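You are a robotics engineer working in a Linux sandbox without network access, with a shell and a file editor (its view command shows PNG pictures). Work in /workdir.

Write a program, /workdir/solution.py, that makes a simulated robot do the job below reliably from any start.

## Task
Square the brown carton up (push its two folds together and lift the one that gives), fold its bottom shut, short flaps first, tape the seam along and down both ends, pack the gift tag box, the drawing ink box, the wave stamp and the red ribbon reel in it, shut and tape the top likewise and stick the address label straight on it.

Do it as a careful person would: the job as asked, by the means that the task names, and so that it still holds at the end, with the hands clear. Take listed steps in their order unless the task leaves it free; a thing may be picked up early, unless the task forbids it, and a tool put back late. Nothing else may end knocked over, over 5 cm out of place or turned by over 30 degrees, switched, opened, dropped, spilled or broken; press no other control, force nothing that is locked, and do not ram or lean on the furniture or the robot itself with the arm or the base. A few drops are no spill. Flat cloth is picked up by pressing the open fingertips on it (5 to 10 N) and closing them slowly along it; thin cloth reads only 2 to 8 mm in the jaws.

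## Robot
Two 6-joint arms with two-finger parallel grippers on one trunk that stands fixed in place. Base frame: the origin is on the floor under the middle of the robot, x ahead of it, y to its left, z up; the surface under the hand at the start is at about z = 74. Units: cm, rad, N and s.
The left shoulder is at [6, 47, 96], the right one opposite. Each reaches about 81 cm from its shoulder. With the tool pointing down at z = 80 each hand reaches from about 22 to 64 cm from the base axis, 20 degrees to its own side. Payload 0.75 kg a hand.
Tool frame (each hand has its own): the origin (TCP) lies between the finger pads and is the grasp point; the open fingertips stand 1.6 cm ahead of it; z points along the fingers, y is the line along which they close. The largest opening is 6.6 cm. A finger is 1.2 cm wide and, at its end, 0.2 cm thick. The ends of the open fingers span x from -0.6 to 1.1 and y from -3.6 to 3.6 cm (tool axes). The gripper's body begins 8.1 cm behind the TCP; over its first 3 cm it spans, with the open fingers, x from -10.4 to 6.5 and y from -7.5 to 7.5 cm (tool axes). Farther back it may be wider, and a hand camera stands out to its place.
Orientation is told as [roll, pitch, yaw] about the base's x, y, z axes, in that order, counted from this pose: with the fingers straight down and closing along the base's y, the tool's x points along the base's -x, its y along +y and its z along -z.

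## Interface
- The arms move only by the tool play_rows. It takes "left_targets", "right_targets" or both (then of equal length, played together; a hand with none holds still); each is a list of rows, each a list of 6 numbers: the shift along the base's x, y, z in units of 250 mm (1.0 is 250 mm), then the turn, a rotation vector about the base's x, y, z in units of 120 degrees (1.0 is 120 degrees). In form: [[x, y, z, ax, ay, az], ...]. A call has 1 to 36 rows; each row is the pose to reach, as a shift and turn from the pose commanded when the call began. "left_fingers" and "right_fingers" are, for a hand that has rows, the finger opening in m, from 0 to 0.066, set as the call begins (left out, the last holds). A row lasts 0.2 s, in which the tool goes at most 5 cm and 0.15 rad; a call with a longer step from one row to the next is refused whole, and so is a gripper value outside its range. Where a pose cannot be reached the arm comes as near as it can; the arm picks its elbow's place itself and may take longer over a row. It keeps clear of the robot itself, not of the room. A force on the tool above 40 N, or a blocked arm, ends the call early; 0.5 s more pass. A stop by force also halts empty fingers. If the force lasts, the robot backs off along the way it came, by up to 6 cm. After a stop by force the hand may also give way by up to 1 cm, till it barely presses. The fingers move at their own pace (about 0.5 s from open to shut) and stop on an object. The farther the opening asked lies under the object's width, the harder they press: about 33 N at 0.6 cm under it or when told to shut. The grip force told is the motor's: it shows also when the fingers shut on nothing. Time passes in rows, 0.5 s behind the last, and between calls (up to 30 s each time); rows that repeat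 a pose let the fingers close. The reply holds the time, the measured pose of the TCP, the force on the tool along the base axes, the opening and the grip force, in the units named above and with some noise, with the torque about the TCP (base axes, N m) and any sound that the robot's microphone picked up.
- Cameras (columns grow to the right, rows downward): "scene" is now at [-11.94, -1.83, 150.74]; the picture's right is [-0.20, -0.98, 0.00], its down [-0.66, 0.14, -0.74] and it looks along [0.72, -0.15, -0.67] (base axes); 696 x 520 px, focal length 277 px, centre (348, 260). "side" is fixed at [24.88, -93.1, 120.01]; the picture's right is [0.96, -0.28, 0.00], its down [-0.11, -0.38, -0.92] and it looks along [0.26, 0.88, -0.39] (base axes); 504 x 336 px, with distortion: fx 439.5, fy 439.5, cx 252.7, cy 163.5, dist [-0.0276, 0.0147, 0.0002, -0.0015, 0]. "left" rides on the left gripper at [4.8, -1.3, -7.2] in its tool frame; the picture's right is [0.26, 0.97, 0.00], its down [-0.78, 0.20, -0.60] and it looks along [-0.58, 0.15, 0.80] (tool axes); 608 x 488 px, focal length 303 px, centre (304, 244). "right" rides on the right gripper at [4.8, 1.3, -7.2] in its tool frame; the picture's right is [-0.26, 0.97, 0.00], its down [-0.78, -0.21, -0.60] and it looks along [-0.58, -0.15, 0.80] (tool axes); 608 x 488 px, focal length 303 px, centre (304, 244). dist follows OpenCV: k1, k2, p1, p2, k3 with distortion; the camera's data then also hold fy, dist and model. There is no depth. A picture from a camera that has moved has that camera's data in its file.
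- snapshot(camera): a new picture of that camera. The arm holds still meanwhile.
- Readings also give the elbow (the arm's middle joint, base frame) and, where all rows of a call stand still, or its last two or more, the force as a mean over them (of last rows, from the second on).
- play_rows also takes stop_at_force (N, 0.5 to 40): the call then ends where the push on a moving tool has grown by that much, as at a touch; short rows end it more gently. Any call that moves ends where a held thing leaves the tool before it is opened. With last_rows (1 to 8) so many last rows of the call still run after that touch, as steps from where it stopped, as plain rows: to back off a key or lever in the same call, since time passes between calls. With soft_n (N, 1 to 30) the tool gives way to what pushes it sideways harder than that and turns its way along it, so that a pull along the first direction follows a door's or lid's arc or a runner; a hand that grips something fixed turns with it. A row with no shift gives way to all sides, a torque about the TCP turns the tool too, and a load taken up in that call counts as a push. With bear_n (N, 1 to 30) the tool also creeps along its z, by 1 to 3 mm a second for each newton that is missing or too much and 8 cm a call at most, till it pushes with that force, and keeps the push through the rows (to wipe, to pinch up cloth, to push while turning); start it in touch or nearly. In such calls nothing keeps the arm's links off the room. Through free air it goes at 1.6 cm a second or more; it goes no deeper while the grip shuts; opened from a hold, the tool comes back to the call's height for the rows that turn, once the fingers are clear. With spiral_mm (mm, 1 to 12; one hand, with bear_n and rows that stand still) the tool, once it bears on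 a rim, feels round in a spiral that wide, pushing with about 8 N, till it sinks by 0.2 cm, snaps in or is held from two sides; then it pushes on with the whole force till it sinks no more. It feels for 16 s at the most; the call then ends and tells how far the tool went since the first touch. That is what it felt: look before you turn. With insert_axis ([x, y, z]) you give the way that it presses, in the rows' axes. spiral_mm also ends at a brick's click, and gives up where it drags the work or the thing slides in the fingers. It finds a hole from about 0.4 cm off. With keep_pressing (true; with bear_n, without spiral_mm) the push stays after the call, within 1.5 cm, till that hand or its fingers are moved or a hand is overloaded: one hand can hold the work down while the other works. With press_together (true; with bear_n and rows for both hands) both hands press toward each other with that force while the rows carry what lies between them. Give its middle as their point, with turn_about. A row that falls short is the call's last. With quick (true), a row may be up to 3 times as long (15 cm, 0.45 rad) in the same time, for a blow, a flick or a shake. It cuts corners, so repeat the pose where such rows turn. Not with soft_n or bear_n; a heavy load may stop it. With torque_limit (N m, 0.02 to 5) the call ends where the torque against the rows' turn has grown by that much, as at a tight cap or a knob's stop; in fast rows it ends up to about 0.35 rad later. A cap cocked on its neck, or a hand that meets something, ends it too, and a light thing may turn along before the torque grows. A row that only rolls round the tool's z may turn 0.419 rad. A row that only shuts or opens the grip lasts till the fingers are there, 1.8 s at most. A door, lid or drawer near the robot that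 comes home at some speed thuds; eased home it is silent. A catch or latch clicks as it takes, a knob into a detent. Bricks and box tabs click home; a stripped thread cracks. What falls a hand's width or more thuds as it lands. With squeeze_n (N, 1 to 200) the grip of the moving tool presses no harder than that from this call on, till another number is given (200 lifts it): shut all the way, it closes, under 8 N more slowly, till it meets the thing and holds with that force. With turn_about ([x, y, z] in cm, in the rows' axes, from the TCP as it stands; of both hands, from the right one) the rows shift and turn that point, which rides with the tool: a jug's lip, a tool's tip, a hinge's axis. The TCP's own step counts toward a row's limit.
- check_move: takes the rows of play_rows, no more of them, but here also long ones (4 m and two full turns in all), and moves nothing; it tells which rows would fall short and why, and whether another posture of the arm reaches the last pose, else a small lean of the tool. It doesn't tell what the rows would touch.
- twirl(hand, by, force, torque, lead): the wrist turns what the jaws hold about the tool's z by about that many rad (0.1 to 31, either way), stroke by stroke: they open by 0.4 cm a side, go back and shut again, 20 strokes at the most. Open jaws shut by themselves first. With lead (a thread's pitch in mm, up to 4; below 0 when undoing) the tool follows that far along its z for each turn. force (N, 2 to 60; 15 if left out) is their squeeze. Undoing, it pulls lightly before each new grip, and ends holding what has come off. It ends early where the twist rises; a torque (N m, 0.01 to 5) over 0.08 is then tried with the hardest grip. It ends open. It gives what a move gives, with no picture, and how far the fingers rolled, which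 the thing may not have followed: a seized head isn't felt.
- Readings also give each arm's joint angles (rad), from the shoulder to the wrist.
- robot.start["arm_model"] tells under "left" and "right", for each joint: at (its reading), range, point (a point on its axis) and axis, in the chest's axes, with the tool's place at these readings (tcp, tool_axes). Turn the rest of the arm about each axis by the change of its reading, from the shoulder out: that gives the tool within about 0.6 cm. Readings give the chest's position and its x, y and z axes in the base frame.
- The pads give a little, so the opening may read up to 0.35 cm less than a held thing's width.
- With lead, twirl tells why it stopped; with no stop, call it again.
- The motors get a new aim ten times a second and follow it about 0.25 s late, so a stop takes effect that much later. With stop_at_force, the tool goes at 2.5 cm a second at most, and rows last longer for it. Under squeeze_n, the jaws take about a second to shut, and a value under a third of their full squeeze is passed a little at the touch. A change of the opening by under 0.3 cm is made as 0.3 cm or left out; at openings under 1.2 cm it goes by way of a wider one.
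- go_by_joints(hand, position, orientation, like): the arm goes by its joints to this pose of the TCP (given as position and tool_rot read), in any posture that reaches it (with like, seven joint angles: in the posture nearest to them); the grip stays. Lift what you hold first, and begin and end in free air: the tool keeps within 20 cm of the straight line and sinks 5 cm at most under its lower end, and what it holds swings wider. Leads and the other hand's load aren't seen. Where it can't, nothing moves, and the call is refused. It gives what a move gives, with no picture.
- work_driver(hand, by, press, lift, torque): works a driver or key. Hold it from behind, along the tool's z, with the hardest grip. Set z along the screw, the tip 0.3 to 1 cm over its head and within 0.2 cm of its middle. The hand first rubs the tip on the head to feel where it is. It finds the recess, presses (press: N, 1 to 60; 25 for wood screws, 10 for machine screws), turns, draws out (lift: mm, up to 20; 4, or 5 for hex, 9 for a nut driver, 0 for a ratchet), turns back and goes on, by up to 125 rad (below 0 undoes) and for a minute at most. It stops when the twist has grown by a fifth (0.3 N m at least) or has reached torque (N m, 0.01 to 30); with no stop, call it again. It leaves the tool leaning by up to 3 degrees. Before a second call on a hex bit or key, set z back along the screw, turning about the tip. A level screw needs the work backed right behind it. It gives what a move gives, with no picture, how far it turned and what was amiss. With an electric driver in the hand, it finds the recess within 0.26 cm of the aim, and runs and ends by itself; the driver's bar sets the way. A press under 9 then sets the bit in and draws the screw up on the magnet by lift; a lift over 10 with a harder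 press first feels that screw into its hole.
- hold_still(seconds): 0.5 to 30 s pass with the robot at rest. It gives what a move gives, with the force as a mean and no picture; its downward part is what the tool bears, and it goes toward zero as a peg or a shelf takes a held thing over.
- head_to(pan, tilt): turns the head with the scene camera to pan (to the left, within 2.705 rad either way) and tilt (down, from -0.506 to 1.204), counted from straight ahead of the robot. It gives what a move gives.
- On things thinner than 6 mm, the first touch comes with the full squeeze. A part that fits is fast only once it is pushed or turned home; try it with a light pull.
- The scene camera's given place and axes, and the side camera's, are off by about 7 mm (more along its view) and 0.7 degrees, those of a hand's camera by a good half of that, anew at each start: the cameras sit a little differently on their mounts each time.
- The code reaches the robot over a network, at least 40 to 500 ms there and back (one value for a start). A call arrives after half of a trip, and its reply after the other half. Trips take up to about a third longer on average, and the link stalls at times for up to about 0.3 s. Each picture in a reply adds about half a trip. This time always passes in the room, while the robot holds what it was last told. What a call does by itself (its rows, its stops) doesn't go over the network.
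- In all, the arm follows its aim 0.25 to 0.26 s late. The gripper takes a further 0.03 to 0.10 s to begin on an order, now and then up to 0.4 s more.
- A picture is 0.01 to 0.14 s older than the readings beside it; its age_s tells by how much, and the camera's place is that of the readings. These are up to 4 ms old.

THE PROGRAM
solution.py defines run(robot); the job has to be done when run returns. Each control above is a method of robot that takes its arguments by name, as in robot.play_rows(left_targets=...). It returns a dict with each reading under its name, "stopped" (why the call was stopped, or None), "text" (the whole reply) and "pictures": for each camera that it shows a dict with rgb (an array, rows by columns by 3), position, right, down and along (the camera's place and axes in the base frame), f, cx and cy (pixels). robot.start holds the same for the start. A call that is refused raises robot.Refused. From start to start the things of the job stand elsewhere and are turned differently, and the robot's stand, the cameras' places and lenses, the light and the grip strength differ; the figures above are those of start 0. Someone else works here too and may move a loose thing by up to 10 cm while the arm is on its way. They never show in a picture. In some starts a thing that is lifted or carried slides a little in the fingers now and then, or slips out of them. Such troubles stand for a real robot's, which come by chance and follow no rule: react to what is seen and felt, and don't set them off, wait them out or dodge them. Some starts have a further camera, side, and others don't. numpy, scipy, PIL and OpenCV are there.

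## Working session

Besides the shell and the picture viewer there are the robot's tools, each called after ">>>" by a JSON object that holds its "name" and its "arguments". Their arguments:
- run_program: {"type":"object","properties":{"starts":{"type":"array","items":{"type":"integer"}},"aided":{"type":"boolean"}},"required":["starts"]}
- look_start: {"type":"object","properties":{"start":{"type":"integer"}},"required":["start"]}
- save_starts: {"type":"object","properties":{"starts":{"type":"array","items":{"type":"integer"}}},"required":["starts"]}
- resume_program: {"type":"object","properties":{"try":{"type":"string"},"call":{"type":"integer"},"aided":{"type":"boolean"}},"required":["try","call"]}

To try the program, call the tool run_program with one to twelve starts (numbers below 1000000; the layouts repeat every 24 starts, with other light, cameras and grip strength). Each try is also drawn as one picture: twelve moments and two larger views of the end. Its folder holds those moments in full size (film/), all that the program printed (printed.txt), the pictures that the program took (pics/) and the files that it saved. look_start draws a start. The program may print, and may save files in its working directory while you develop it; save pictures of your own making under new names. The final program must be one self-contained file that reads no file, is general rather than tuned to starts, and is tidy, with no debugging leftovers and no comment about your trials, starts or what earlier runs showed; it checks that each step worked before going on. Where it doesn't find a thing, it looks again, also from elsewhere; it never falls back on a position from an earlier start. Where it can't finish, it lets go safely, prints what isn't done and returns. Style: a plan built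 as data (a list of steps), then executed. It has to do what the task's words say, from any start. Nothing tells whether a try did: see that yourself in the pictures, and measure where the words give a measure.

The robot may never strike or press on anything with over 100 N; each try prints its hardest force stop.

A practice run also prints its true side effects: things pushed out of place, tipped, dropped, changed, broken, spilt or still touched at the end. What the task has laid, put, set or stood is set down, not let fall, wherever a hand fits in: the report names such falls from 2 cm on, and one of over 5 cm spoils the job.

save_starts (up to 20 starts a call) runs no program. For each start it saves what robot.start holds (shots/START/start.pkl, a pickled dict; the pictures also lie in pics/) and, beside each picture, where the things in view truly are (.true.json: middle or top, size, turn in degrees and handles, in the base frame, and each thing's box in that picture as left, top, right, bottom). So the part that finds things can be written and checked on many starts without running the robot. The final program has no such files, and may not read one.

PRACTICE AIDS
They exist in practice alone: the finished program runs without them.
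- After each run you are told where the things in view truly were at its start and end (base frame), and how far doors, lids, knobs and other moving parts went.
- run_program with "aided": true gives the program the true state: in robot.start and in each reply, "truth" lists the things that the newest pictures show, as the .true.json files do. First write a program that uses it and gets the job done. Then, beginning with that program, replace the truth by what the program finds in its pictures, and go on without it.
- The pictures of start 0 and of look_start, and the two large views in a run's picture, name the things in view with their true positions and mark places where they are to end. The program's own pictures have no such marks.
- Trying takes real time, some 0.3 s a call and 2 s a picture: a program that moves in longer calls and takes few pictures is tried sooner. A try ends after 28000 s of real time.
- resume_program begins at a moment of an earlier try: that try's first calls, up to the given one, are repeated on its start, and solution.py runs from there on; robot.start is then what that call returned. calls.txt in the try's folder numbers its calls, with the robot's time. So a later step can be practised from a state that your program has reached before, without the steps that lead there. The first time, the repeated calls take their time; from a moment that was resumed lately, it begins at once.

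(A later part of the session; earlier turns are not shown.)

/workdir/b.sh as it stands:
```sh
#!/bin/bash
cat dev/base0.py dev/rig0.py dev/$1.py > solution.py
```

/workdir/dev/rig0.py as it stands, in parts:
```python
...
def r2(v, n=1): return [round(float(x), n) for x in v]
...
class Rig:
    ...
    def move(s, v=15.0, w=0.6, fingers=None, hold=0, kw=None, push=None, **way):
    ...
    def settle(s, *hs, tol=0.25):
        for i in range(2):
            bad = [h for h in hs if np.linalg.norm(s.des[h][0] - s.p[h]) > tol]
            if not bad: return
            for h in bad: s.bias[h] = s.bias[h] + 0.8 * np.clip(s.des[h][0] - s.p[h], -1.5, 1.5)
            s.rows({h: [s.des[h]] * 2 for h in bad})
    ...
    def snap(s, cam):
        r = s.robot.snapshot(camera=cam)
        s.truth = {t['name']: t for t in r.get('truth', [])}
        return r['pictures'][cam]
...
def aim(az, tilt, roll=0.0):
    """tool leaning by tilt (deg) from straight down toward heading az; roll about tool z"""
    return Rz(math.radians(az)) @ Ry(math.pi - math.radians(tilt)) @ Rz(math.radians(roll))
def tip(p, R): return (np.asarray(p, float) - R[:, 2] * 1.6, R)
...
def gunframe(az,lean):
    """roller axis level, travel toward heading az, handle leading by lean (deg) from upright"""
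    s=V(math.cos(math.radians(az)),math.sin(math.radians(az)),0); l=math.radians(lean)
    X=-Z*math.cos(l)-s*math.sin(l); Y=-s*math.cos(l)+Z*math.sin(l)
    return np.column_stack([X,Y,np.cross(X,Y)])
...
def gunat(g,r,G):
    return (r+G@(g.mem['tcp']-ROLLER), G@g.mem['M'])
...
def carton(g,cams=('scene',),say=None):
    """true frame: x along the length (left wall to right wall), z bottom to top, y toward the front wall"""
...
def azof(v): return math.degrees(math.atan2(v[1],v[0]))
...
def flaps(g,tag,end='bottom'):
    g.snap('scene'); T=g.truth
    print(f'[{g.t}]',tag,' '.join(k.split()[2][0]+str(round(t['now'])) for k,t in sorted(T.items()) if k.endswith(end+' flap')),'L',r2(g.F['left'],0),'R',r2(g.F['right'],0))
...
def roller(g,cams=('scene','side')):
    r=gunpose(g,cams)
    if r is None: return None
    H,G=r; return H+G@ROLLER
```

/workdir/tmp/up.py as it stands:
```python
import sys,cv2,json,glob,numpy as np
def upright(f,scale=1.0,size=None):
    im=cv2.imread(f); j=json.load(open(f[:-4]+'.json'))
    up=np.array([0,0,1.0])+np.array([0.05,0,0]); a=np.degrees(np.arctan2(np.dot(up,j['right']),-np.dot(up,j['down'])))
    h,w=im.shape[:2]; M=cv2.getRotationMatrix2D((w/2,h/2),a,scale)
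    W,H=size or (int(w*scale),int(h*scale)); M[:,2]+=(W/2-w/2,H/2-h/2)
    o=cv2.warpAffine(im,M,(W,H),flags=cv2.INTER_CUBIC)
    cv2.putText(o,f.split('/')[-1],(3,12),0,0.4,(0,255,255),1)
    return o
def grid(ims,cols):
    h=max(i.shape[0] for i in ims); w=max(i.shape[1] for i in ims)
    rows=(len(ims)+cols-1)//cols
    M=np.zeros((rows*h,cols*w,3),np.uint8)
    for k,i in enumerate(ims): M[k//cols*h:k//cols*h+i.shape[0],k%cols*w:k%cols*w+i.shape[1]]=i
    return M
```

```bash
cd /workdir && cat dev/base0.py && cat dev/rig0.py
```

```text
import math, time, os, sys, pickle
import numpy as np
import cv2
from scipy.spatial.transform import Rotation as Rot, Slerp

R0 = np.diag([-1.0, 1.0, -1.0])
def V(*a): return np.array(a, float)
def unit(v):
    v = np.asarray(v, float); return v / np.linalg.norm(v)
def rpy2R(r): return Rot.from_euler('xyz', r).as_matrix() @ R0
def R2rpy(R): return Rot.from_matrix(R @ R0).as_euler('xyz')
def rv(v): return Rot.from_rotvec(v).as_matrix()
def logR(R): return Rot.from_matrix(R).as_rotvec()
def frame(z, y=None, x=None):
    z = unit(z)
    if y is not None:
        y = unit(np.asarray(y, float) - z * np.dot(y, z)); x = np.cross(y, z)
    else:
        x = unit(np.asarray(x, float) - z * np.dot(x, z)); y = np.cross(z, x)
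    return np.column_stack([x, y, z])
CAM = {'left': (V(4.8,-1.3,-7.2), np.column_stack([unit([0.26,0.97,0]), unit([-0.78,0.2,-0.6]), unit([-0.58,0.15,0.8])])),
       'right': (V(4.8,1.3,-7.2), np.column_stack([unit([-0.26,0.97,0]), unit([-0.78,-0.21,-0.6]), unit([-0.58,-0.15,0.8])]))}
def look_pose(h, eye, target, down):
    c, C = CAM[h]
    C = Rot.from_matrix(C).as_matrix()
    W = frame(np.asarray(target,float) - eye, y=down)
    R = W @ C.T
    return np.asarray(eye,float) - R @ c, R

def Rz(a):
    c, s = math.cos(a), math.sin(a); return np.array([[c, -s, 0], [s, c, 0], [0, 0, 1.0]])
def Ry(a):
    c, s = math.cos(a), math.sin(a); return np.array([[c, 0, s], [0, 1.0, 0], [-s, 0, c]])
def Rx(a):
    c, s = math.cos(a), math.sin(a); return np.array([[1.0, 0, 0], [0, c, -s], [0, s, c]])
def wrap(a): return (a + math.pi) % (2 * math.pi) - math.pi
SH = {'left': V(6, 47, 96), 'right': V(6, -47, 96)}
SG = {'left': -1.0, 'right': 1.0}
L1, L2, L3, A1 = 30.594, 30.0, 20.0, 0.1974
QLO = V(-3.054, -1.815, 0.035, -3.054, -1.832, -3.054)
QHI = V(3.054, 1.2217, 3.106, 3.054, 2.199, 3.054)
def fk(h, q, full=False):
    s = SG[h]
    B = Rz(s * q[0])
    e = SH[h] + B @ V(math.sin(q[1] + A1), 0, math.cos(q[1] + A1)) * L1
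    F = B @ Ry(q[1] + q[2])
    w = e + F[:, 2] * L2
    R = F @ Rz(s * q[3]) @ Ry(q[4]) @ Rz(s * q[5])
    p = w + R[:, 2] * L3
    return (p, R, e, w) if full else (p, R)
def ik_all(h, p, R):
    s = SG[h]
    d = p - R[:, 2] * L3 - SH[h]
    r = math.hypot(d[0], d[1]); D = math.hypot(r, d[2])
    if D > L1 + L2 - 1e-3 or D < 5: return []
    yaw = math.atan2(d[1], d[0])
    a = math.acos((L1 * L1 + D * D - L2 * L2) / (2 * L1 * D))
    b = math.acos((L2 * L2 + D * D - L1 * L1) / (2 * L2 * D))
    t = math.atan2(r, d[2])
    q2 = t - a - A1; q3 = t + b - q2
    M = (Rz(yaw) @ Ry(q2 + q3)).T @ R
    q5 = math.acos(max(-1, min(1, M[2, 2])))
    q4 = math.atan2(M[1, 2], M[0, 2]); q6 = math.atan2(M[2, 1], -M[2, 0])
    return [V(s * yaw, q2, q3, s * q4, q5, s * q6), V(s * yaw, q2, q3, s * wrap(q4 + math.pi), -q5, s * wrap(q6 + math.pi))]
def margin(q): return float(min((q - QLO).min(), (QHI - q).min()))
def ik(h, p, R, near=None, m=0.02):
    S = [q for q in ik_all(h, p, R) if margin(q) > m]
    if not S: return None
    if near is None: near = V(0.5, 0.3, 1.2, 0, 1.4, 0)
    return min(S, key=lambda q: np.abs(q - near)[3:5].sum())
def q6of(a): return V(*[a[i] for i in (0, 1, 3, 4, 5, 6)])
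def q7of(q): return [float(v) for v in (q[0], q[1], 0, q[2], q[3], q[4], q[5])]
def jac(h, q):
    s = SG[h]; p, R, e, w = fk(h, q, True)
    B = Rz(s * q[0]); F = B @ Ry(q[1] + q[2]); G = F @ Rz(s * q[3])
    ax = [(V(0, 0, s), SH[h]), (B[:, 1], SH[h]), (B[:, 1], e), (s * F[:, 2], w), (G[:, 1], w), (s * R[:, 2], w)]
    return np.array([[*np.cross(a, p - o), *a] for a, o in ax]).T

import glob, json
HANDS = ('left', 'right')
np.set_printoptions(precision=2, suppress=True, linewidth=170)
def r2(v, n=1): return [round(float(x), n) for x in v]
FRIC = V(1.5, 10, 7, 3, 3, 4) / 1000
KQ = V(86, 270, 225, 35, 75, 20)
def sag(h, q, J):
    p, R, e, w = fk(h, q, True); d = Rz(SG[h] * q[0])[:, 0]
    a, b, c = np.dot(e - SH[h], d) / 30, np.dot(w - e, d) / 30, np.dot(p - w, d) / 20
    return V(0, 12 * a + 11 * b + 3 * c, 6 * b + 3 * c, -J[2, 3] * 0.55, -J[2, 4] * 0.25, 0) / 1000
class Rig:
    def __init__(s, robot):
        s.robot = robot; s.log = []; s.mem = {}; s.bias={h:np.zeros(3) for h in HANDS}; s.used={h:np.zeros(3) for h in HANDS}
        s.r = robot.start
        s.read(robot.start)
        s.cmd = {h: (s.p[h].copy(), s.R[h].copy()) for h in HANDS}
        s.des = dict(s.cmd); s.lag = {h: np.zeros(6) for h in HANDS}; s.push = {h: np.zeros(3) for h in HANDS}
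        if robot.start['t'] > 0:
            for f in sorted(glob.glob('/workdir/runs/*/states.pkl'), reverse=True):
                try: L = pickle.load(open(f, 'rb'))
                except Exception: continue
                hit = [e for e in L if -2.5 < e['t'] - s.t < 0.06 and all(np.linalg.norm(e['p'][h] - s.p[h]) < 0.15 for h in HANDS)]
                if hit:
                    s.cmd = hit[-1]['cmd']; s.des = hit[-1]['des']; s.lag = hit[-1]['lag']; s.push = hit[-1]['push']; s.mem = hit[-1]['mem']; s.bias=hit[-1].get('bias',s.bias); s.used={h:b.copy() for h,b in s.bias.items()}; print('resumed from', f, s.t); break
            else: print('NO STATE')
    def read(s, r):
        s.t = r['t']; s.r = r
        s.p = {h: V(*r[h + '_position']) for h in HANDS}
        s.R = {h: rpy2R(r[h + '_tool_rot']) for h in HANDS}
        s.q = {h: q6of(r[h + '_joint angles']) for h in HANDS}
        s.F = {h: V(*r[h + '_contact_force']) for h in HANDS}
        s.T = {h: V(*r[h + '_torque']) for h in HANDS}
        s.w = {h: r[h + '_gripper_width'] for h in HANDS}
    def note(s, tag=''):
        s.log.append(pickle.loads(pickle.dumps(dict(t=s.t, tag=tag, p=s.p, R=s.R, q=s.q, F=s.F, T=s.T, w=s.w, cmd=s.cmd, des=s.des, lag=s.lag, push=s.push, mem=s.mem, bias=s.bias, stopped=s.r['stopped']))))
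        pickle.dump(s.log, open('states.pkl', 'wb'))
    def say(s, tag='', hs=HANDS):
        print(f'[{s.t}] {tag}', *[f"{h[0].upper()} p{r2(s.p[h])} d{r2(s.p[h] - s.des[h][0])} F{r2(s.F[h], 0)} w{s.w[h]}" for h in hs])
    def aim_for(s, h, L, f0, f1):
        out = []; q0 = ik(h, s.des[h][0] + s.used[h], s.des[h][1], near=s.q[h], m=-0.2)
        if q0 is None: q0 = s.q[h]
        s.used[h] = s.bias[h].copy()
        lag = s.lag[h]
        for i, (p, R) in enumerate(L):
            q = ik(h, p + s.bias[h], R, near=q0, m=-0.2)
            if q is None or margin(q) < 0 and margin(q) < margin(q0) - 1e-6: raise RuntimeError(f'unreachable {h} {r2(p)} {q}')
            if np.abs(q - q0).max() > 0.6: raise RuntimeError(f'jump {h} {q0} {q}')
            lag = np.clip(lag + (q - q0) / 0.012, -1, 1); q0 = q
            f = f0 + (f1 - f0) * min(1, (i + 1) / min(len(L), 4))
            J = jac(h, q)
            out.append((fk(h, q + FRIC * lag - sag(h, q, J) + J[:3].T @ f / 100 / KQ), lag))
        return out
    def rows(s, P, fingers=None, push=None, **kw):
        n = max(len(v) for v in P.values())
        C = {h: s.aim_for(h, L + [L[-1]] * (n - len(L)), s.push[h], V(*(push or {}).get(h, s.push[h]))) for h, L in P.items()}
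        for h in P:
            s.push[h] = V(*(push or {}).get(h, s.push[h]))
            P[h] = P[h] + [P[h][-1]] * (n - len(P[h]))
        i = 0
        while i < n:
            prev = {h: C[h][i - 1][0] if i else s.cmd[h] for h in P}
            if any(np.linalg.norm(C[h][i][0][0] - prev[h][0]) > 4.95 or np.linalg.norm(logR(C[h][i][0][1] @ prev[h][1].T)) > 0.148 for h in P):
                for h in P:
                    (p, R), lag = C[h][i]
                    C[h].insert(i, (((p + prev[h][0]) / 2, rv(logR(R @ prev[h][1].T) / 2) @ prev[h][1]), lag)); P[h].insert(i, P[h][i])
                n += 1
            else: i += 1
        for i in range(0, n, 36):
            a = dict(kw)
            for h in P:
                p0, Q0 = s.cmd[h]
                a[h + '_targets'] = [[float(x) for x in (*((p - p0) / 25), *(logR(R @ Q0.T) / (2 * math.pi / 3)))] for (p, R), _ in C[h][i:i + 36]]
                if fingers and h in fingers: a[h + '_fingers'] = fingers[h] / 100
            r = s.robot.play_rows(**a)
            s.read(r)
            odd = {k: v for k, v in r.items() if k not in s.robot.start and k not in ('truth', 'pictures') and 'allow a turn' not in k and 'stop' not in k and 'mean force' not in k}
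            if odd: print('  !', str(odd)[:400])
            if any('out of reach' in k for k in odd): raise RuntimeError('fell short')
            k = min(n, i + 36) - 1
            for h in P:
                s.cmd[h], s.lag[h] = C[h][k]; s.des[h] = P[h][k]
                if r['stopped'] or any(k in kw for k in ('bear_n', 'soft_n')) or any(h + ' hand out of reach' in k for k in r):
                    s.cmd[h] = s.des[h] = (s.p[h].copy(), s.R[h].copy()); s.push[h] = np.zeros(3); s.bias[h] = np.zeros(3); s.used[h] = np.zeros(3)
            s.note('rows')
            if r['stopped']:
                print('  stopped:', r['stopped'][:90]); return False
        return True
    def move(s, v=15.0, w=0.6, fingers=None, hold=0, kw=None, push=None, **way):
        way = {h: ([x] if isinstance(x, tuple) else x) for h, x in way.items()}
        P = {h: [] for h in way}; cur = {h: s.des[h] for h in way}
        for k in range(max(len(x) for x in way.values())):
            tg = {}
            for h, x in way.items():
                p, R = x[min(k, len(x) - 1)]
                tg[h] = (cur[h][0] if p is None else np.asarray(p, float), cur[h][1] if R is None else R)
            n = max(1, *[math.ceil(max(np.linalg.norm(tg[h][0] - cur[h][0]) / (v * .2), np.linalg.norm(logR(tg[h][1] @ cur[h][1].T)) / (w * .2)) - 1e-6) for h in way])
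            for h in way:
                d = logR(tg[h][1] @ cur[h][1].T)
                P[h] += [(cur[h][0] + (tg[h][0] - cur[h][0]) * i / n, rv(d * i / n) @ cur[h][1]) for i in range(1, n + 1)]
            cur = tg
        for h in way: P[h] += [P[h][-1]] * hold
        return s.rows(P, fingers, push, **(kw or {}))
    def settle(s, *hs, tol=0.25):
        for i in range(2):
            bad = [h for h in hs if np.linalg.norm(s.des[h][0] - s.p[h]) > tol]
            if not bad: return
            for h in bad: s.bias[h] = s.bias[h] + 0.8 * np.clip(s.des[h][0] - s.p[h], -1.5, 1.5)
            s.rows({h: [s.des[h]] * 2 for h in bad})
    def shift(s, h, d, **kw): return s.move(**{h: (s.des[h][0] + V(*d), None)}, **kw)
    def grip(s, h, wd, n=4, **kw): return s.rows({h: [s.des[h]] * n}, {h: wd}, **kw)
    def jmove(s, fingers=None, **tg):
        P = {}
        for h, (p, R, *near) in tg.items():
            p = np.asarray(p, float)
            q0 = ik(h, *s.des[h], near=s.q[h], m=-0.1)
            if q0 is None: q0 = s.q[h]
            S = [q for q in ik_all(h, p, R) if margin(q) > 0.02]
            if not S: raise RuntimeError(f'no ik {h} {p}')
            q1 = min(S, key=lambda q: np.abs(q - near[0])[3:].sum()) if near else min(S, key=lambda q: abs(q[3]) + (q[4] < 0) * 1.2)
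            if q0[4] * q1[4] < 0 or min(abs(q0[4]), abs(q1[4])) < 0.12:
                gbj(s, h, p, R, q1); P[h] = [(p, R)]; continue
            n = 2
            while True:
                L = [fk(h, q0 + (q1 - q0) * i / n) for i in range(n + 1)]
                L[0] = s.des[h]
                if all(np.linalg.norm(a[0] - b[0]) < 4.5 and np.linalg.norm(logR(a[1] @ b[1].T)) < 0.14 for a, b in zip(L, L[1:])) and np.abs(q1 - q0).max() / n < 0.2 or n > 100: break
                n += 1
            P[h] = L[1:]
        return s.rows(P, fingers)
    def snap(s, cam):
        r = s.robot.snapshot(camera=cam)
        s.truth = {t['name']: t for t in r.get('truth', [])}
        return r['pictures'][cam]
    def tell(s, tag='', cams=('side',), names=()):
        th = {}
        for c in cams:
            s.snap(c); th.update(s.truth)
        s.truth = th
        s.say(tag)
        o = []
        for n, t in sorted(th.items()):
            if 'now' in t: o.append(''.join(x[0] for x in n.split()[2:]) + f"={t['now']:.0f}")
            elif n == 'brown carton' or any(k in n for k in names): o.append(f"{n} {t.get('centre')} y{t['yaw']} t{t.get('tilt')}")
        print('     ', ' '.join(o))
def aim(az, tilt, roll=0.0):
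    """tool leaning by tilt (deg) from straight down toward heading az; roll about tool z"""
    return Rz(math.radians(az)) @ Ry(math.pi - math.radians(tilt)) @ Rz(math.radians(roll))
def tip(p, R): return (np.asarray(p, float) - R[:, 2] * 1.6, R)
def gbj(g, h, p, R, near=None):
    q = ik(h, np.asarray(p, float), R, near=near)
    r = g.robot.go_by_joints(hand=h, position=list(map(float, p)), orientation=list(map(float, R2rpy(R))), like=q7of(q))
    g.read(r); g.cmd[h] = (np.asarray(p, float), R); g.des[h] = (g.p[h].copy(), g.R[h].copy()); g.push[h] = np.zeros(3); g.note('gbj')
def home(g):
    for h in HANDS: gbj(g, h, g.p[h] + V(0, 0, 1), g.R[h], near=g.q[h])
def creep(g, h, z):
    """come down from above until the read height is z"""
    for i in range(8):
        e = g.p[h][2] - z
        if e < 0.04: return
        g.shift(h, (0, 0, -max(0.06, e * 0.8)), v=2)
def best(h, p, Rs):
    sc = [(margin(q) if (q := ik(h, np.asarray(p, float), R)) is not None else -9) for R in Rs]
    return Rs[int(np.argmax(sc))]
Z=V(0,0,1)
def gunpose(g, cams=('scene',)):
    for c in cams:
        g.snap(c)
        if 'blue tape gun' in g.truth: break
    else: return None
    t=g.truth['blue tape gun']; H=V(*t['handles'][0]); d=V(*t['centre'])-H
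    from scipy.optimize import least_squares
    def res(x):
        G=rv(x); yaw=math.degrees(math.atan2(G[1,0],G[0,0]))
        return [*(G@V(9.37,1.8,0)-d)*5, math.degrees(math.acos(np.clip(G[2,2],-1,1)))-t['tilt'], ((yaw-t['yaw']+180)%360-180)*math.hypot(G[0,0],G[1,0])*.5]
    S=min((least_squares(res,Rot.random(random_state=i).as_rotvec()) for i in range(12)),key=lambda r:r.cost)
    if 'M' in g.mem and t['tilt']>3: S=least_squares(res,logR(g.R['right']@g.mem['M'].T))
    return H,rv(S.x)
def inhand(g,tag='',cams=('scene','side','right')):
    r=gunpose(g,cams)
    if r is None: print(tag,'gun unseen'); return
    H,G=r; M=g.R['right'].T@G
    print(tag,'tcp in gun',r2(G.T@(g.p['right']-H)),'beta',round(math.degrees(math.atan2(-M[2,2],M[2,0]))),'skew',r2(np.degrees([M[1,0],M[1,2]]),0),'X',r2(G[:,0],2),'F',r2(g.F['right']),'T',r2(g.T['right'],2),'w',g.w['right'])
    return H,G
def wall(g):
    g.snap('scene'); t=g.truth
    a=[t[k]['now'] for k in ('brown carton left wall','brown carton right wall') if k in t]+[180-t[k]['now'] for k in ('brown carton back wall',) if k in t]
    return a[0], [(t[k]['centre'],t[k]['yaw'],t[k].get('tilt')) for k in ('brown carton',) if k in t]
ROLLER=V(23.5,-3.2,0)
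def gunframe(az,lean):
    """roller axis level, travel toward heading az, handle leading by lean (deg) from upright"""
    s=V(math.cos(math.radians(az)),math.sin(math.radians(az)),0); l=math.radians(lean)
    X=-Z*math.cos(l)-s*math.sin(l); Y=-s*math.cos(l)+Z*math.sin(l)
    return np.column_stack([X,Y,np.cross(X,Y)])
def hold_gun(g,H,G):
    g.mem['M']=G.T@g.R['right']; g.mem['tcp']=G.T@(g.p['right']-H)
def gunat(g,r,G):
    return (r+G@(g.mem['tcp']-ROLLER), G@g.mem['M'])
def take_gun(g):
    H,G=gunpose(g,('right','scene','side')) or (V(51.3,-63.5,76.9)-Rz(rd(22.5))@V(9.37,1.8,0),Rz(rd(22.5))); az=math.degrees(math.atan2(G[1,0],G[0,0]))
    R=aim(az,42,180); p=H+G[:,0]*4.5-Z*.5
    g.jmove(right=(p-R[:,2]*7+Z*3,R),fingers={'right':5}); g.move(right=[(p-R[:,2]*4,R),(p,R)],v=6,hold=1)
    g.mem['gunhome']=(p,R)
    g.grip('right',0); g.shift('right',(0,0,22),v=8,push={'right':Z*5}); hold_gun(g,*inhand(g,'lifted'))
def hd(az): return V(math.cos(math.radians(az)),math.sin(math.radians(az)),0)
def carton(g,cams=('scene',),say=None):
    """true frame: x along the length (left wall to right wall), z bottom to top, y toward the front wall"""
    from scipy.optimize import least_squares
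    T={}
    for c in cams: g.snap(c); T.update(g.truth)
    T={k[13:]:v for k,v in T.items() if k.startswith('brown carton')}
    a=[T[k]['now'] for k in ('left wall','right wall') if k in T]+[180-T[k]['now'] for k in ('back wall',) if k in T]
    th=math.radians(a[0]) if a else math.pi/2
    e=V(math.cos(th),-math.sin(th),0); n=V(math.sin(th),math.cos(th),0)
    mid={'front':-7*e+V(0,.175,0),'back':7*e-V(0,.175,0),'left':V(-10,0,0)-.175*n,'right':V(10,0,0)+.175*n}
    P=[]
    for k,t in T.items():
        w=k.split()
        if k=='': P.append((mid['front'],t['centre']))
        elif k.endswith('wall'): P.append((mid[w[0]],t['centre']))
        elif k.endswith('flap'): P.append((mid[w[0]]+Z*(5.07 if w[0] in('front','back') else 4.68)*(1 if w[1]=='top' else -1),t['pivot']))
    A=np.array([p[0] for p in P]); B=np.array([p[1] for p in P],float)
    K=Rot.align_vectors(B-B.mean(0),A-A.mean(0))[0].as_matrix(); c=B.mean(0)-K@A.mean(0)
    fl={''.join(x[0] for x in k.split()[:2]):round(t['now']) for k,t in sorted(T.items()) if k.endswith('flap')}
    if say is not None: print(f'[{g.t}]',say,'c',r2(c),'ex',r2(K[:,0],2),'ez',r2(K[:,2],2),'th',round(math.degrees(th)),str(fl).replace("'",""),'res',round(float(np.abs(A@K.T+c-B).max()),2))
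    return c,K,math.degrees(th)
def rd(a): return math.radians(a)
def azof(v): return math.degrees(math.atan2(v[1],v[0]))
def turn(g,c,u,half,ang,z1,up=1.8,zt=90.5,f=5,lh=0,roll=90,to=None,lt=58):
    """u: level unit vector from right hand to left hand; turn by ang about u"""
    az=azof(u); RL=aim(az+180+lh,lt,0)
    def RH(x,a,o=0): return tip(x+rv(u*rd(a))@(Z*up)-u*(half+o),aim(az,90,roll+a))
    def LH(x,a,o=0): return tip(x+rv(u*rd(a))@(Z*up)+u*(half+o),RL)
    transit(g,right=RH(c+Z*4,0,5),left=LH(c+Z*4,0,5),fingers={'left':0,'right':6.5})
    g.move(right=[RH(c,0,3),RH(c,0,.0)],left=[LH(c,0,3),LH(c,0,.6)],v=5); carton(g,say='touch')
    g.move(right=RH(c,0),left=LH(c,0),push={'right':u*f,'left':-u*f},hold=5); carton(g,say='squeezed'); g.say(); g.snap('side')
    def both(cs,As,**kw): g.move(right=[RH(x,a) for x,a in zip(cs,As)],left=[LH(x,a) for x,a in zip(cs,As)],**kw)
    top=V(c[0],c[1],zt); both([top],[0],v=6); carton(g,say='lifted')
    n=int(abs(ang)//15); As=[ang*(i+1)/n for i in range(n)]
    both([top]*(n//2),As[:n//2]); carton(g,say='half'); g.snap('side')
    both([top]*(n-n//2),As[n//2:]); carton(g,say='turned'); g.snap('side')
    e=V(c[0],c[1],z1-.2) if to is None else V(*to,z1-.2)
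    both([V(e[0],e[1],z1+2.5),e],[ang,ang],v=5); carton(g,say='down'); g.say()
    g.move(right=RH(e,ang,1),left=LH(e,ang,1),push={'right':0*Z,'left':0*Z},hold=2)
    g.move(right=RH(e,ang,5),left=LH(e,ang,5),v=6)
BODY=np.array([[0,3.6,1.6],[0,-3.6,1.6]]+[[x,y,z] for x in (-2.2,2.2) for y in (-8,8) for z in (-6.3,-9.5)]+[[6.5,y,-7] for y in (-3,3)]+[[-10.4,y,z] for y in (-2.5,2.5) for z in (-10,-13.5)]+[[x,y,-20] for x in (-3,3) for y in (-3,3)],float)
GUNPTS=np.array([[x,y,z] for x,y in ((-6,0),(12.6,7.8),(17.9,2.5),(24.7,-3.2),(23.5,-4.4),(23,1)) for z in (-2.8,2.8)],float)
def lowest(g,h,p,R):
    P=BODY
    if h=='right' and g.mem.get('gun'): P=np.vstack([P,(GUNPTS-g.mem['tcp'])@g.mem['M']])
    return p[2]+(P@R[2]).min()
def raised(g,h,p,R,zs): return (V(p[0],p[1],p[2]+max(0,zs-lowest(g,h,p,R))),R)
def pick_q(h,p,R,q0):
    S=[q for q in ik_all(h,p,R) if margin(q)>0.02]
    if not S: raise RuntimeError(f'no ik {h} {r2(p)}')
    return min(S,key=lambda q: abs(q[3])+(q[4]<0)*1.2)
def jline(h,q0,q1):
    n=2
    while True:
        L=[fk(h,q0+(q1-q0)*i/n) for i in range(n+1)]
        if all(np.linalg.norm(a[0]-b[0])<4.2 and np.linalg.norm(logR(a[1]@b[1].T))<0.135 for a,b in zip(L,L[1:])) and np.abs(q1-q0).max()/n<0.2 or n>100: return L[1:]
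        n+=1
def transit(g,zs=101,fingers=None,v=15,**tg):
    """up, across above zs, and down to each target"""
    up={h:raised(g,h,*g.des[h],zs) for h in tg}
    for h in tg: g.bias[h]=np.zeros(3)
    if any(up[h][0][2]>g.des[h][0][2]+.1 for h in tg): g.move(**up,v=20)
    P={}
    for h,(p,R,*near) in tg.items():
        p=np.asarray(p,float); q0=ik(h,*g.des[h],near=g.q[h],m=-.1)
        hp=raised(g,h,p,R,zs)[0]
        qe=ik(h,p,R,near=near[0]) if near else pick_q(h,p,R,q0)
        q1=qe
        for i in range(1,9): q1=ik(h,p+(hp-p)*i/8,R,near=q1,m=-.1)
        if q0[4]*q1[4]<0 or min(abs(q0[4]),abs(q1[4]))<.12:
            g.move(**{h:raised(g,h,*g.des[h],zs+10)},v=20)
            hp2=raised(g,h,p,R,zs+8)[0]
            gbj(g,h,hp2,R,ik(h,hp2,R,near=q1)); P[h]=[(hp2,R)]; continue
        L=jline(h,q0,q1)
        P[h]=[raised(g,h,a,b,zs) for a,b in L]
    g.rows(P,fingers)
    return g.move(**{h:(np.asarray(t[0],float),t[1]) for h,t in tg.items()},v=v)
def flaps(g,tag,end='bottom'):
    g.snap('scene'); T=g.truth
    print(f'[{g.t}]',tag,' '.join(k.split()[2][0]+str(round(t['now'])) for k,t in sorted(T.items()) if k.endswith(end+' flap')),'L',r2(g.F['left'],0),'R',r2(g.F['right'],0))
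def arc(H,n,R,a,r=4.5,o=.4):
    a=rd(a); return tip(H+r*(math.sin(a)*n+math.cos(a)*Z)+o*(-math.cos(a)*n+math.sin(a)*Z),R)
def swing(g,c,K,side,to,daz,top=12.07,h='right',tilt=0):
    """pinch the upright long flap on side (+1 front, -1 back), carry the carton to 'to', turned by daz"""
    off=K[:,1]*7.175*side+Z*(top-1.6)
    cands=[aim(azof(K[:,0])+k,tilt) for k in (0,180)]
    def sc(R0):
        q=None;m=9
        for s in np.linspace(0,1,6):
            q=ik(h,c+(V(*to,c[2])-c)*s+Rz(rd(daz*s))@off,Rz(rd(daz*s))@R0,near=q)
            if q is None: return -9
            m=min(m,margin(q),3.0-abs(q[5]))
        return m
    R0=max(cands,key=sc)
    transit(g,**{h:(c+off+Z*4,R0)},fingers={h:4}); g.move(**{h:(c+off,R0)},v=8); g.grip(h,0,n=3)
    g.move(**{h:[(c+(V(*to,c[2])-c)*s+Rz(rd(daz*s))@off,Rz(rd(daz*s))@R0) for s in np.linspace(0,1,7)[1:]]},v=8,w=.5,hold=1)
    g.grip(h,3,n=2); g.shift(h,(0,0,5))
def peg(g,c,K,sg,hz=4.68):
    n=-K[:,0]*sg; H=c-n*10.17+Z*hz
    R=aim(azof(K[:,0])+90,8)
    at=lambda w,z: tip(H+n*(w/2-.2-max(0,w-4.5))+Z*z+hd(azof(K[:,0])+90)*1.2,R)
    transit(g,zs=H[2]+9,right=at(5.5,6),fingers={'right':5.5})
    g.move(right=at(5.5,-3.5),v=6)
    for w in (3.5,1.8): g.move(right=at(w,-3.5),fingers={'right':w},hold=2)
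    g.move(right=at(w,-3.5),hold=10)
    g.move(right=at(5.5,-3.5),fingers={'right':5.5},hold=1)
    g.move(right=at(5.5,6),v=10)
def pairfold(g,c,d,half,hz,r=5.3,dw=15,F=5,lh=0):
    """d: level unit vector from the right hand to the left"""
    n={'right':d,'left':-d}; H={h:c-n[h]*half+Z*hz for h in n}
    R={h:aim(azof(n[h])+lh*(h=='left'),52) for h in n}
    def at(As,**k): return {h:[arc(H[h],n[h],R[h],a,**k) for a in As] for h in n}
    transit(g,zs=c[2]+hz+9,**{h:arc(H[h],n[h],R[h],0,5,3) for h in n},fingers={'right':6.6,'left':0 if lh else 6.6})
    g.settle(*n); g.say('ready')
    def f(a): return {h:F*(n[h]*math.cos(rd(a))-Z*math.sin(rd(a))) for h in n}
    g.move(**at([0],r=r),v=6)
    for a in (15,30,45,60,75,92):
        g.move(**at([a],r=r),v=4,push=f(a),hold=1)
        if a<90:
            for i in range(3):
                e={h:g.des[h][0]-g.p[h] for h in n}
                if max(e[h]@n[h] for h in n)<.5: break
                for h in n: g.bias[h]=g.bias[h]+e[h]*.9
                g.rows({h:[g.des[h]]*2 for h in n})
        flaps(g,f"{a} {i} bias {[r2(g.bias[h]) for h in HANDS]}")
        for h in n: g.bias[h]=g.bias[h]*(1 if a<45 else .75 if a<60 else .5 if a<75 else 0)
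    g.move(**at([92],r=r),hold=dw); flaps(g,'folded'); g.say()
    g.move(**at([70,45],r=r,o=1.5),v=8,push={h:0*Z for h in n}); flaps(g,'let go')
def roller(g,cams=('scene','side')):
    r=gunpose(g,cams)
    if r is None: return None
    H,G=r; return H+G@ROLLER
```

```bash
cd /workdir && ls runs/044_start3 runs/042_start3 && cat runs/044_start3/printed.txt | cut -c1-220 | tail -20; cat tmp/v.py
```

```text
runs/042_start3:
calls.txt
film
film.png
pics
printed.txt
solution.py
states.pkl

runs/044_start3:
calls.txt
film
film.png
pics
printed.txt
solution.py
states.pkl
resumed from /workdir/runs/043_start3/states.pkl 242.7
[242.7] start c [43.1, -9.2, 86.1] ex [0.88, -0.48, 0.0] ez [0.0, -0.0, -1.0] th 87 {bb: -1, fb: 0, ft: 0, lb: 89, rb: 90, rt: 0} res 0.06
[250.9] ready L p[48.0, 0.9, 96.5] d[-0.1, -0.1, -0.7] F[6.0, -4.0, -0.0] w0.0 R p[37.7, -19.2, 97.2] d[0.1, 0.0, -0.0] F[2.0, 1.0, 2.0] w6.6
[256.1] 15 2 bias [[-2.0, -1.1, 1.0], [-0.7, -0.0, -0.9]] b25 f14 l87 r90 L [5.0, 4.0, -2.0] R [1.0, -3.0, 2.0]
[257.4] 30 0 bias [[-2.0, -1.1, 1.0], [-0.7, -0.0, -0.9]] b30 f29 l88 r90 L [1.0, 10.0, 1.0] R [-5.0, -8.0, 3.0]
[258.6] 45 0 bias [[-2.0, -1.1, 1.0], [-0.7, -0.0, -0.9]] b46 f46 l88 r90 L [-3.0, 14.0, 2.0] R [-7.0, -9.0, 6.0]
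[259.9] 60 0 bias [[-1.5, -0.9, 0.7], [-0.5, -0.0, -0.7]] b64 f62 l89 r90 L [1.0, 7.0, 6.0] R [-5.0, -9.0, 5.0]
[262.2] 75 1 bias [[-1.3, -0.6, 0.3], [-0.4, 0.1, -0.8]] b90 f78 l90 r90 L [5.0, -3.0, 6.0] R [-1.0, -4.0, 7.0]
[263.4] 92 1 bias [[-0.0, -0.0, 0.0], [-0.0, 0.0, -0.0]] b90 f79 l90 r90 L [-7.0, 10.0, 16.0] R [-6.0, -7.0, 15.0]
[267.3] folded b90 f79 l90 r90 L [-7.0, 10.0, 15.0] R [-6.0, -7.0, 15.0]
[267.3]  L p[44.1, -6.7, 93.4] d[0.0, -0.4, 1.0] F[-7.0, 10.0, 15.0] w0.0 R p[42.2, -11.7, 94.3] d[0.6, 0.2, 1.9] F[-6.0, -7.0, 15.0] w6.6
[268.8] let go b54 f45 l89 r90 L [4.0, -4.0, -2.0] R [4.0, 3.0, -1.0]
[268.8] long c [43.9, -8.4, 86.1] ex [0.87, -0.49, 0.0] ez [0.0, 0.0, -1.0] th 87 {bb: 54, bt: 2, fb: 45, ft: -1, lb: 89, rb: 90} res 0.05
[279.0] held b90 f90 l90 r90 L [-4.0, 3.0, 15.0] R [1.0, 1.0, -2.0]
lifted tcp in gun [5.3, -0.4, 0.7] beta 49 skew [-0.0, -1.0] X [0.92, 0.39, -0.01] F [1.5, -0.3, -8.1] T [-0.23, 0.12, -0.09] w 2.16
[294.2] gun c [43.8, -8.8, 86.1] ex [0.87, -0.49, -0.0] ez [-0.0, 0.0, -1.0] th 87 {bb: 90, fb: 90, lb: 90, lt: 0, rb: 90} res 0.05
up tcp in gun [4.7, 0.4, 0.4] beta 52 skew [-0.0, -3.0] X [0.02, -0.05, -1.0] F [3.9, 0.5, -6.1] T [0.0, 0.01, -0.08] w 2.16
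import sys,glob
exec(open('/workdir/tmp/up.py').read())
# usage: v.py run cam cols scale [crop x0,y0,x1,y1|-] [first] [last] [step]
run=sorted(glob.glob('/workdir/runs/*'))[-1] if sys.argv[1]=='l' else glob.glob('/workdir/runs/%03d_*'%int(sys.argv[1]))[0]
fs=sorted(f for c in sys.argv[2].split(',') for f in glob.glob(f'{run}/pics/*_{c}.png'))
fs=[f for f in fs if not f.split('/')[-1].startswith('000')]
if len(sys.argv)>6: fs=eval('fs['+sys.argv[6]+']') if ':' in sys.argv[6] else [fs[int(i)] for i in sys.argv[6].split(',')]
sc=float(sys.argv[4]); ims=[]
for f in fs:
    im=cv2.imread(f)
    if 'left' in f.split('/')[-1] or 'right' in f.split('/')[-1]: im=cv2.rotate(im,cv2.ROTATE_180)
    if len(sys.argv)>5 and sys.argv[5]!='-':
        c=list(map(int,sys.argv[5].split(','))); im=im[c[1]:c[3],c[0]:c[2]]
    im=cv2.resize(im,None,fx=sc,fy=sc,interpolation=cv2.INTER_CUBIC if sc>1 else cv2.INTER_AREA)
    im=(255*(im/255.)**0.75).astype(np.uint8)
    cv2.putText(im,f.split('/')[-1][:-4],(3,12),0,0.4,(0,255,255),1); ims.append(im)
M=grid(ims,int(sys.argv[3])); cv2.imwrite('/workdir/tmp/m.png',M); print(run,len(ims),M.shape)
```

```bash
cd /workdir && sed -n '/^def run/,$p' runs/042_start3/solution.py; sed -n '/^def run/,$p' runs/041_start3/solution.py; cat runs/042_start3/printed.txt | cut -c1-200 | tail
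```

```text
def run(robot):
    g=Rig(robot)
    c,K,th=carton(g,say='start')
    s=-K[:,0]; az=azof(s); far=c-s*10.35+Z*5.25; near=far+s*20.7; d=-K[:,1]
    def go(r,lean,**k): g.move(right=gunat(g,r,gunframe(az,lean)),**k)
    def st(tag):
        r=roller(g)-near; print(tag,'roller-near',r2([r@s,r@d,r[2]]),'F',r2(g.F['right'],0),'d',r2(g.p['right']-g.des['right'][0]),[k for k in g.truth if 'tape' in k and 'gun' not in k]); g.snap('side')
    g.move(left=(g.des['left'][0]+Z*3,None),push={'left':0*Z},v=8); flaps(g,'left up')
    R=aim(azof(-d)+25,55); P=c+Z*5.25+d*5.6
    g.move(left=tip(P+Z*3,R),fingers={'left':0}); g.settle('left'); g.move(left=tip(P,R),push={'left':-Z*10},v=4)
    go(far+Z*1.2+s*12,35,v=4); st('mid')
    go(near+Z*1.2,48,v=4); st('edge'); flaps(g,'')
    go(near+Z*.85+s*.85,50,v=3,push={'right':Z*1-s*2}); go(near+s*1.2,52,v=3,push={'right':Z*4-s*3}); st('corner')
    go(near+s*1.2-Z*2.5,55,v=3); st('down1')
    go(near+s*1.2-Z*5,55,v=3); st('down2'); carton(g,say='')
    for l in (48,42,36,30): go(near+s*1.2-Z*5,l,v=3,w=.3); st(f'lean {l}')
    go(near+s*5-Z*5,30,v=3,push={'right':Z*4}); st('off'); carton(g,say='')
def run(robot):
    g=Rig(robot)
    c,K,th=carton(g,say='start')
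    swing(g,c,K,1,(42.5,-8),-19-azof(K[:,0]))
    c,K,th=carton(g)
    pairfold(g,c,-K[:,1],7.175,5.07)
    c,K,th=carton(g)
    g.move(right=(g.des['right'][0]+V(0,-10,10),None))
    R=aim(azof(K[:,0])-28,45); P=c-K[:,0]*4+Z*5.25
    transit(g,left=tip(P+Z*7,R),fingers={'left':6.6}); g.settle('left')
    g.move(left=tip(P,R),v=4,push={'left':-Z*10},hold=2); flaps(g,'held')
    g.jmove(right=(V(40,-58,96),aim(0,20)))
    take_gun(g); g.mem['gun']=True; g.note()
    c,K,th=carton(g,say='gun')
    s=-K[:,0]; az=azof(s); far=c-s*10.35+Z*5.25
    G=gunframe(az,4)
    p,R=gunat(g,far-s*3-Z*5+V(0,-16,0),G)
    transit(g,zs=82,right=(p,R),v=10); hold_gun(g,*inhand(g,'up',('scene','side')))
    def go(r,lean,**k): g.move(right=gunat(g,r,gunframe(az,lean)),**k)
    def st(tag):
        r=roller(g); print(tag,'roller-far',r2(r-far),'F',r2(g.F['right'],0),'d',r2(g.p['right']-g.des['right'][0]),[k for k in g.truth if 'tape' in k and 'gun' not in k]); g.snap('side')
    go(far-s*3-Z*5,4,v=8); g.settle('right'); st('before')
    go(far-s*1.2-Z*5,4,v=3,push={'right':Z*5+s*4},hold=3); st('touch'); carton(g,say='')
    go(far-s*1.2-Z*2.5,7,v=3); st('up1')
    go(far-s*1.2,13,v=3); st('up2'); carton(g,say='')
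    go(far-s*.85+Z*.85,17,v=3,push={'right':Z*1+s*3}); go(far+Z*1.2,20,v=3,push={'right':-Z*1+s*1}); st('corner')
    go(far+Z*1.2+s*5,25,v=3); st('top'); carton(g,say='')
  File "solution.py", line 180, in move
    return s.rows(P, fingers, push, **(kw or {}))
           ~~~~~~^^^^^^^^^^^^^^^^^^^^^^^^^^^^^^^^
  File "solution.py", line 133, in rows
    C = {h: s.aim_for(h, L + [L[-1]] * (n - len(L)), s.push[h], V(*(push or {}).get(h, s.push[h]))) for h, L in P.items()}
            ~~~~~~~~~^^^^^^^^^^^^^^^^^^^^^^^^^^^^^^^^^^^^^^^^^^^^^^^^^^^^^^^^^^^^^^^^^^^^^^^^^^^^^^
  File "solution.py", line 124, in aim_for
    if q is None or margin(q) < 0 and margin(q) < margin(q0) - 1e-6: raise RuntimeError(f'unreachable {h} {r2(p)} {q}')
                                                                     ^^^^^^^^^^^^^^^^^^^^^^^^^^^^^^^^^^^^^^^^^^^^^^^^^^
RuntimeError: unreachable right [32.6, -4.3, 110.5] [ 1.09 -0.08  1.89 -0.63  0.35  3.13]
```

```bash
cd /workdir && cat > dev/e1.py <<'E'
def run(robot):
    g=Rig(robot)
    c,K,th=carton(g,say='start')
    s=-K[:,0]; az=azof(s); far=c-s*10.35+Z*5.25; near=far+s*20.7; d=-K[:,1]
    def go(r,lean,**k): g.move(right=gunat(g,r,gunframe(az,lean)),**k)
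    def st(tag,o=None):
        r=roller(g)-(far if o is None else o); print(g.t,tag,'rol',r2([r@s,r@d,r[2]]),'F',r2(g.F['right'],0),'q',r2(g.q['right'][3:],2),[k for k in g.truth if 'tape' in k and 'gun' not in k]); g.snap('side')
    go(far-s*3-Z*5,4,v=8); g.settle('right'); st('before')
    go(far-s*1.2-Z*5,4,v=3,push={'right':Z*5+s*4},hold=3); st('touch')
    go(far-s*1.2-Z*2.5,7,v=3)
    go(far-s*1.2,13,v=3); st('up2')
    go(far-s*.85+Z*.85,17,v=3,push={'right':Z*1+s*3}); go(far+Z*1.2,20,v=3,push={'right':-Z*1+s*1}); st('corner')
    go(far+Z*1.2+s*5,25,v=3); st('top'); carton(g,say='')
    g.move(left=(g.des['left'][0]+Z*3,None),push={'left':0*Z},v=8); flaps(g,'left up')
    R=aim(azof(-d)+25,55); P=c+Z*5.25+d*5.6
    g.move(left=tip(P+Z*3,R),fingers={'left':0}); g.settle('left'); g.move(left=tip(P,R),push={'left':-Z*10},v=4)
    go(far+Z*1.2+s*12,35,v=4); st('mid',near)
    go(near+Z*1.2,48,v=4); st('edge',near); flaps(g,'')
    go(near+Z*.85+s*.85,50,v=3,push={'right':Z*1-s*2}); go(near+s*1.2,52,v=3,push={'right':Z*4-s*3}); st('corner',near)
    go(near+s*1.2-Z*2.5,55,v=3); st('down1',near)
    go(near+s*1.2-Z*5,55,v=3); st('down2',near); carton(g,say='')
E
./b.sh e1
```

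```text
(no output)
```

>>> {"name": "resume_program", "arguments": {"try": "044_start3", "call": 240, "aided": true}}

```text
start 3: the program ran to its end; ended at 338 s after 45 calls; force stops 0; side effects: carton back bottom is still touched; tape gun is still touched; picture: runs/045_start3/film.png
truly, at the start (base frame, cm): brown carton middle [44.0, -13.2, 74.2], turned -66.0 degrees; gift tag box middle [34.9, 10.6, 75.5], turned -77.0 degrees; brown carton inside top [39.9, -15.0, 81.3], turned -66.0 degrees; drawing ink box middle [36.0, 21.9, 76.7], turned 27.0 degrees; wave stamp middle [53.1, 9.3, 75.3], turned -143.0 degrees; red ribbon reel middle [55.3, 19.8, 75.2], turned -104.0 degrees; address label middle [64.1, 14.3, 81.5], turned -85.0 degrees; brown carton left bottom flap middle [35.2, -13.8, 74.8], turned to 0.0 degrees (shut 90.0, open 0.0); brown carton left wall middle [42.8, -10.5, 74.8], turned to 2.0 degrees (shut 90.0, open 0.0); brown carton front bottom flap middle [36.1, -16.7, 74.2], turned to 0.0 degrees (shut 90.0, open 0.0); brown carton left top flap middle [50.3, -7.1, 74.8], turned to 0.0 degrees (shut 90.0, open 0.0); brown carton front top flap middle [51.9, -9.7, 74.2], turned to 0.0 degrees (shut 90.0, open 0.0); brown carton back bottom flap middle [41.7, -29.5, 75.1], turned to 0.0 degrees (shut 90.0, open 0.0); brown carton back wall middle [49.6, -26.0, 75.1], turned to 178.0 degrees (shut 90.0, open 0.0); brown carton back top flap middle [57.5, -22.6, 75.1], turned to 0.0 degrees (shut 90.0, open 0.0); blue tape gun middle [54.5, -46.7, 76.9], turned 22.0 degrees
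truly, at the end (base frame, cm): brown carton middle [40.1, -14.7, 86.1], turned -29.0 degrees; gift tag box middle [34.9, 10.6, 75.5], turned -77.0 degrees; brown carton inside top [43.6, -8.5, 90.6], turned -29.0 degrees; drawing ink box middle [36.0, 21.9, 76.7], turned 27.0 degrees; wave stamp middle [53.1, 9.3, 75.3], turned -143.0 degrees; red ribbon reel middle [55.3, 19.8, 75.2], turned -104.0 degrees; address label middle [64.1, 14.3, 81.5], turned -85.0 degrees; brown carton back bottom flap middle [45.9, -5.6, 91.2], turned to 90.3 degrees (shut 90.0, open 0.0); blue tape gun middle [26.2, 1.5, 98.9], turned -24.0 degrees; brown carton back wall middle [47.7, -2.5, 86.1], turned to 92.8 degrees (shut 90.0, open 0.0); brown carton left bottom flap middle [38.0, -5.5, 90.8], turned to 90.0 degrees (shut 90.0, open 0.0); brown carton right bottom flap middle [49.7, -11.7, 90.8], turned to 90.2 degrees (shut 90.0, open 0.0); brown carton front bottom flap middle [41.8, -11.6, 91.2], turned to 90.3 degrees (shut 90.0, open 0.0); brown carton left wall middle [35.0, -3.7, 86.1], turned to 87.2 degrees (shut 90.0, open 0.0); brown carton back top flap middle [47.6, -2.6, 77.5], turned to 0.7 degrees (shut 90.0, open 0.0); brown carton left top flap middle [35.0, -3.7, 77.9], turned to 0.0 degrees (shut 90.0, open 0.0)
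truly, parts that move: brown carton left bottom flap turns from 90 (shut) to 0 (open) degrees: 0 at the start, 0 to 90.1 on the way, 90 at the end; brown carton left wall turns from 90 (shut) to 0 (open) degrees: 2 at the start, 2 to 87.4 on the way, 87.2 at the end; brown carton front bottom flap turns from 90 (shut) to 0 (open) degrees: 0 at the start, 0 to 90.4 on the way, 90.3 at the end; brown carton left top flap turns from 90 (shut) to 0 (open) degrees: 0 at the start, 0 to 0 on the way, 0 at the end; brown carton front top flap turns from 90 (shut) to 0 (open) degrees: 0 at the start, -6.4 to 3.3 on the way, 1.9 at the end; brown carton back bottom flap turns from 90 (shut) to 0 (open) degrees: 0 at the start, -0.7 to 90.4 on the way, 90.3 at the end; brown carton back wall turns from 90 (shut) to 0 (open) degrees: 178 at the start, 92.6 to 178 on the way, 92.8 at the end; brown carton back top flap turns from 90 (shut) to 0 (open) degrees: 0 at the start, 0 to 10.1 on the way, 0.7 at the end
resumed from /workdir/runs/044_start3/states.pkl 301.7
[301.7] start c [43.8, -8.8, 86.1] ex [0.87, -0.49, -0.0] ez [-0.0, 0.0, -1.0] th 87 {bb: 90, fb: 90, lb: 90, lt: 0, rb: 90} res 0.05
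306.5 before rol [-3.1, 1.3, -4.8] F [-1.0, 0.0, -2.0] q [0.77, 0.71, -1.09] []
308.4 touch rol [-1.4, 1.0, -5.7] F [10.0, 2.0, -3.0] q [0.78, 0.68, -1.09] []
311.9 up2 rol [-1.3, 1.1, -0.5] F [8.0, 2.0, -4.0] q [0.53, 0.63, -0.93] []
314.8 corner rol [-1.2, 0.1, -0.3] F [9.0, 3.0, -3.0] q [0.3, 0.52, -0.79] []
  ! {'heard': 'rip, rip'}
318.0 top rol [3.9, 1.2, 1.2] F [4.0, 3.0, 3.0] q [-0.12, 0.42, -0.38] []
[318.0]  c [43.8, -8.8, 86.1] ex [0.87, -0.49, -0.0] ez [-0.0, 0.0, -1.0] th 87 {bb: 90, fb: 90, lb: 90, lt: 0, rb: 90} res 0.05
[319.3] left up b90 f90 l90 r90 L [1.0, -1.0, -2.0] R [4.0, 4.0, 1.0]
  ! {'heard': 'rip, rip'}
327.6 mid rol [-8.5, 1.3, 1.3] F [-0.0, -1.0, -2.0] q [-0.95, 0.53, 0.45] []
  ! {'heard': 'rip, rip'}
331.7 edge rol [0.9, 1.5, 0.6] F [0.0, -3.0, -3.0] q [-1.31, 0.89, 0.78] []
[331.7]  b90 f90 l90 r90 L [2.0, -2.0, 21.0] R [0.0, -3.0, -3.0]
334.2 corner rol [0.9, 1.6, 0.4] F [-1.0, -5.0, -3.0] q [-1.4, 0.97, 0.85] []
336.2 down1 rol [1.1, 1.6, -2.2] F [-1.0, 1.0, -2.0] q [-1.48, 1.01, 0.96] []
337.9 down2 rol [1.2, 1.7, -4.6] F [-0.0, 1.0, -1.0] q [-1.52, 1.01, 1.04] []
[337.9]  c [43.9, -8.6, 86.1] ex [0.87, -0.49, 0.0] ez [0.0, 0.0, -1.0] th 87 {bb: 90, bt: 1, fb: 90, lb: 90, rb: 90} res 0.04
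```

```bash
cd /workdir && tail -3 runs/045_start3/calls.txt; python3 tmp/v.py l side 3 1.3 100,20,400,260 -6:
```

```text
283 337.9 s snapshot
284 338.1 s snapshot
285 338.1 s snapshot
/workdir/runs/045_start3 6 (624, 1170, 3)
```

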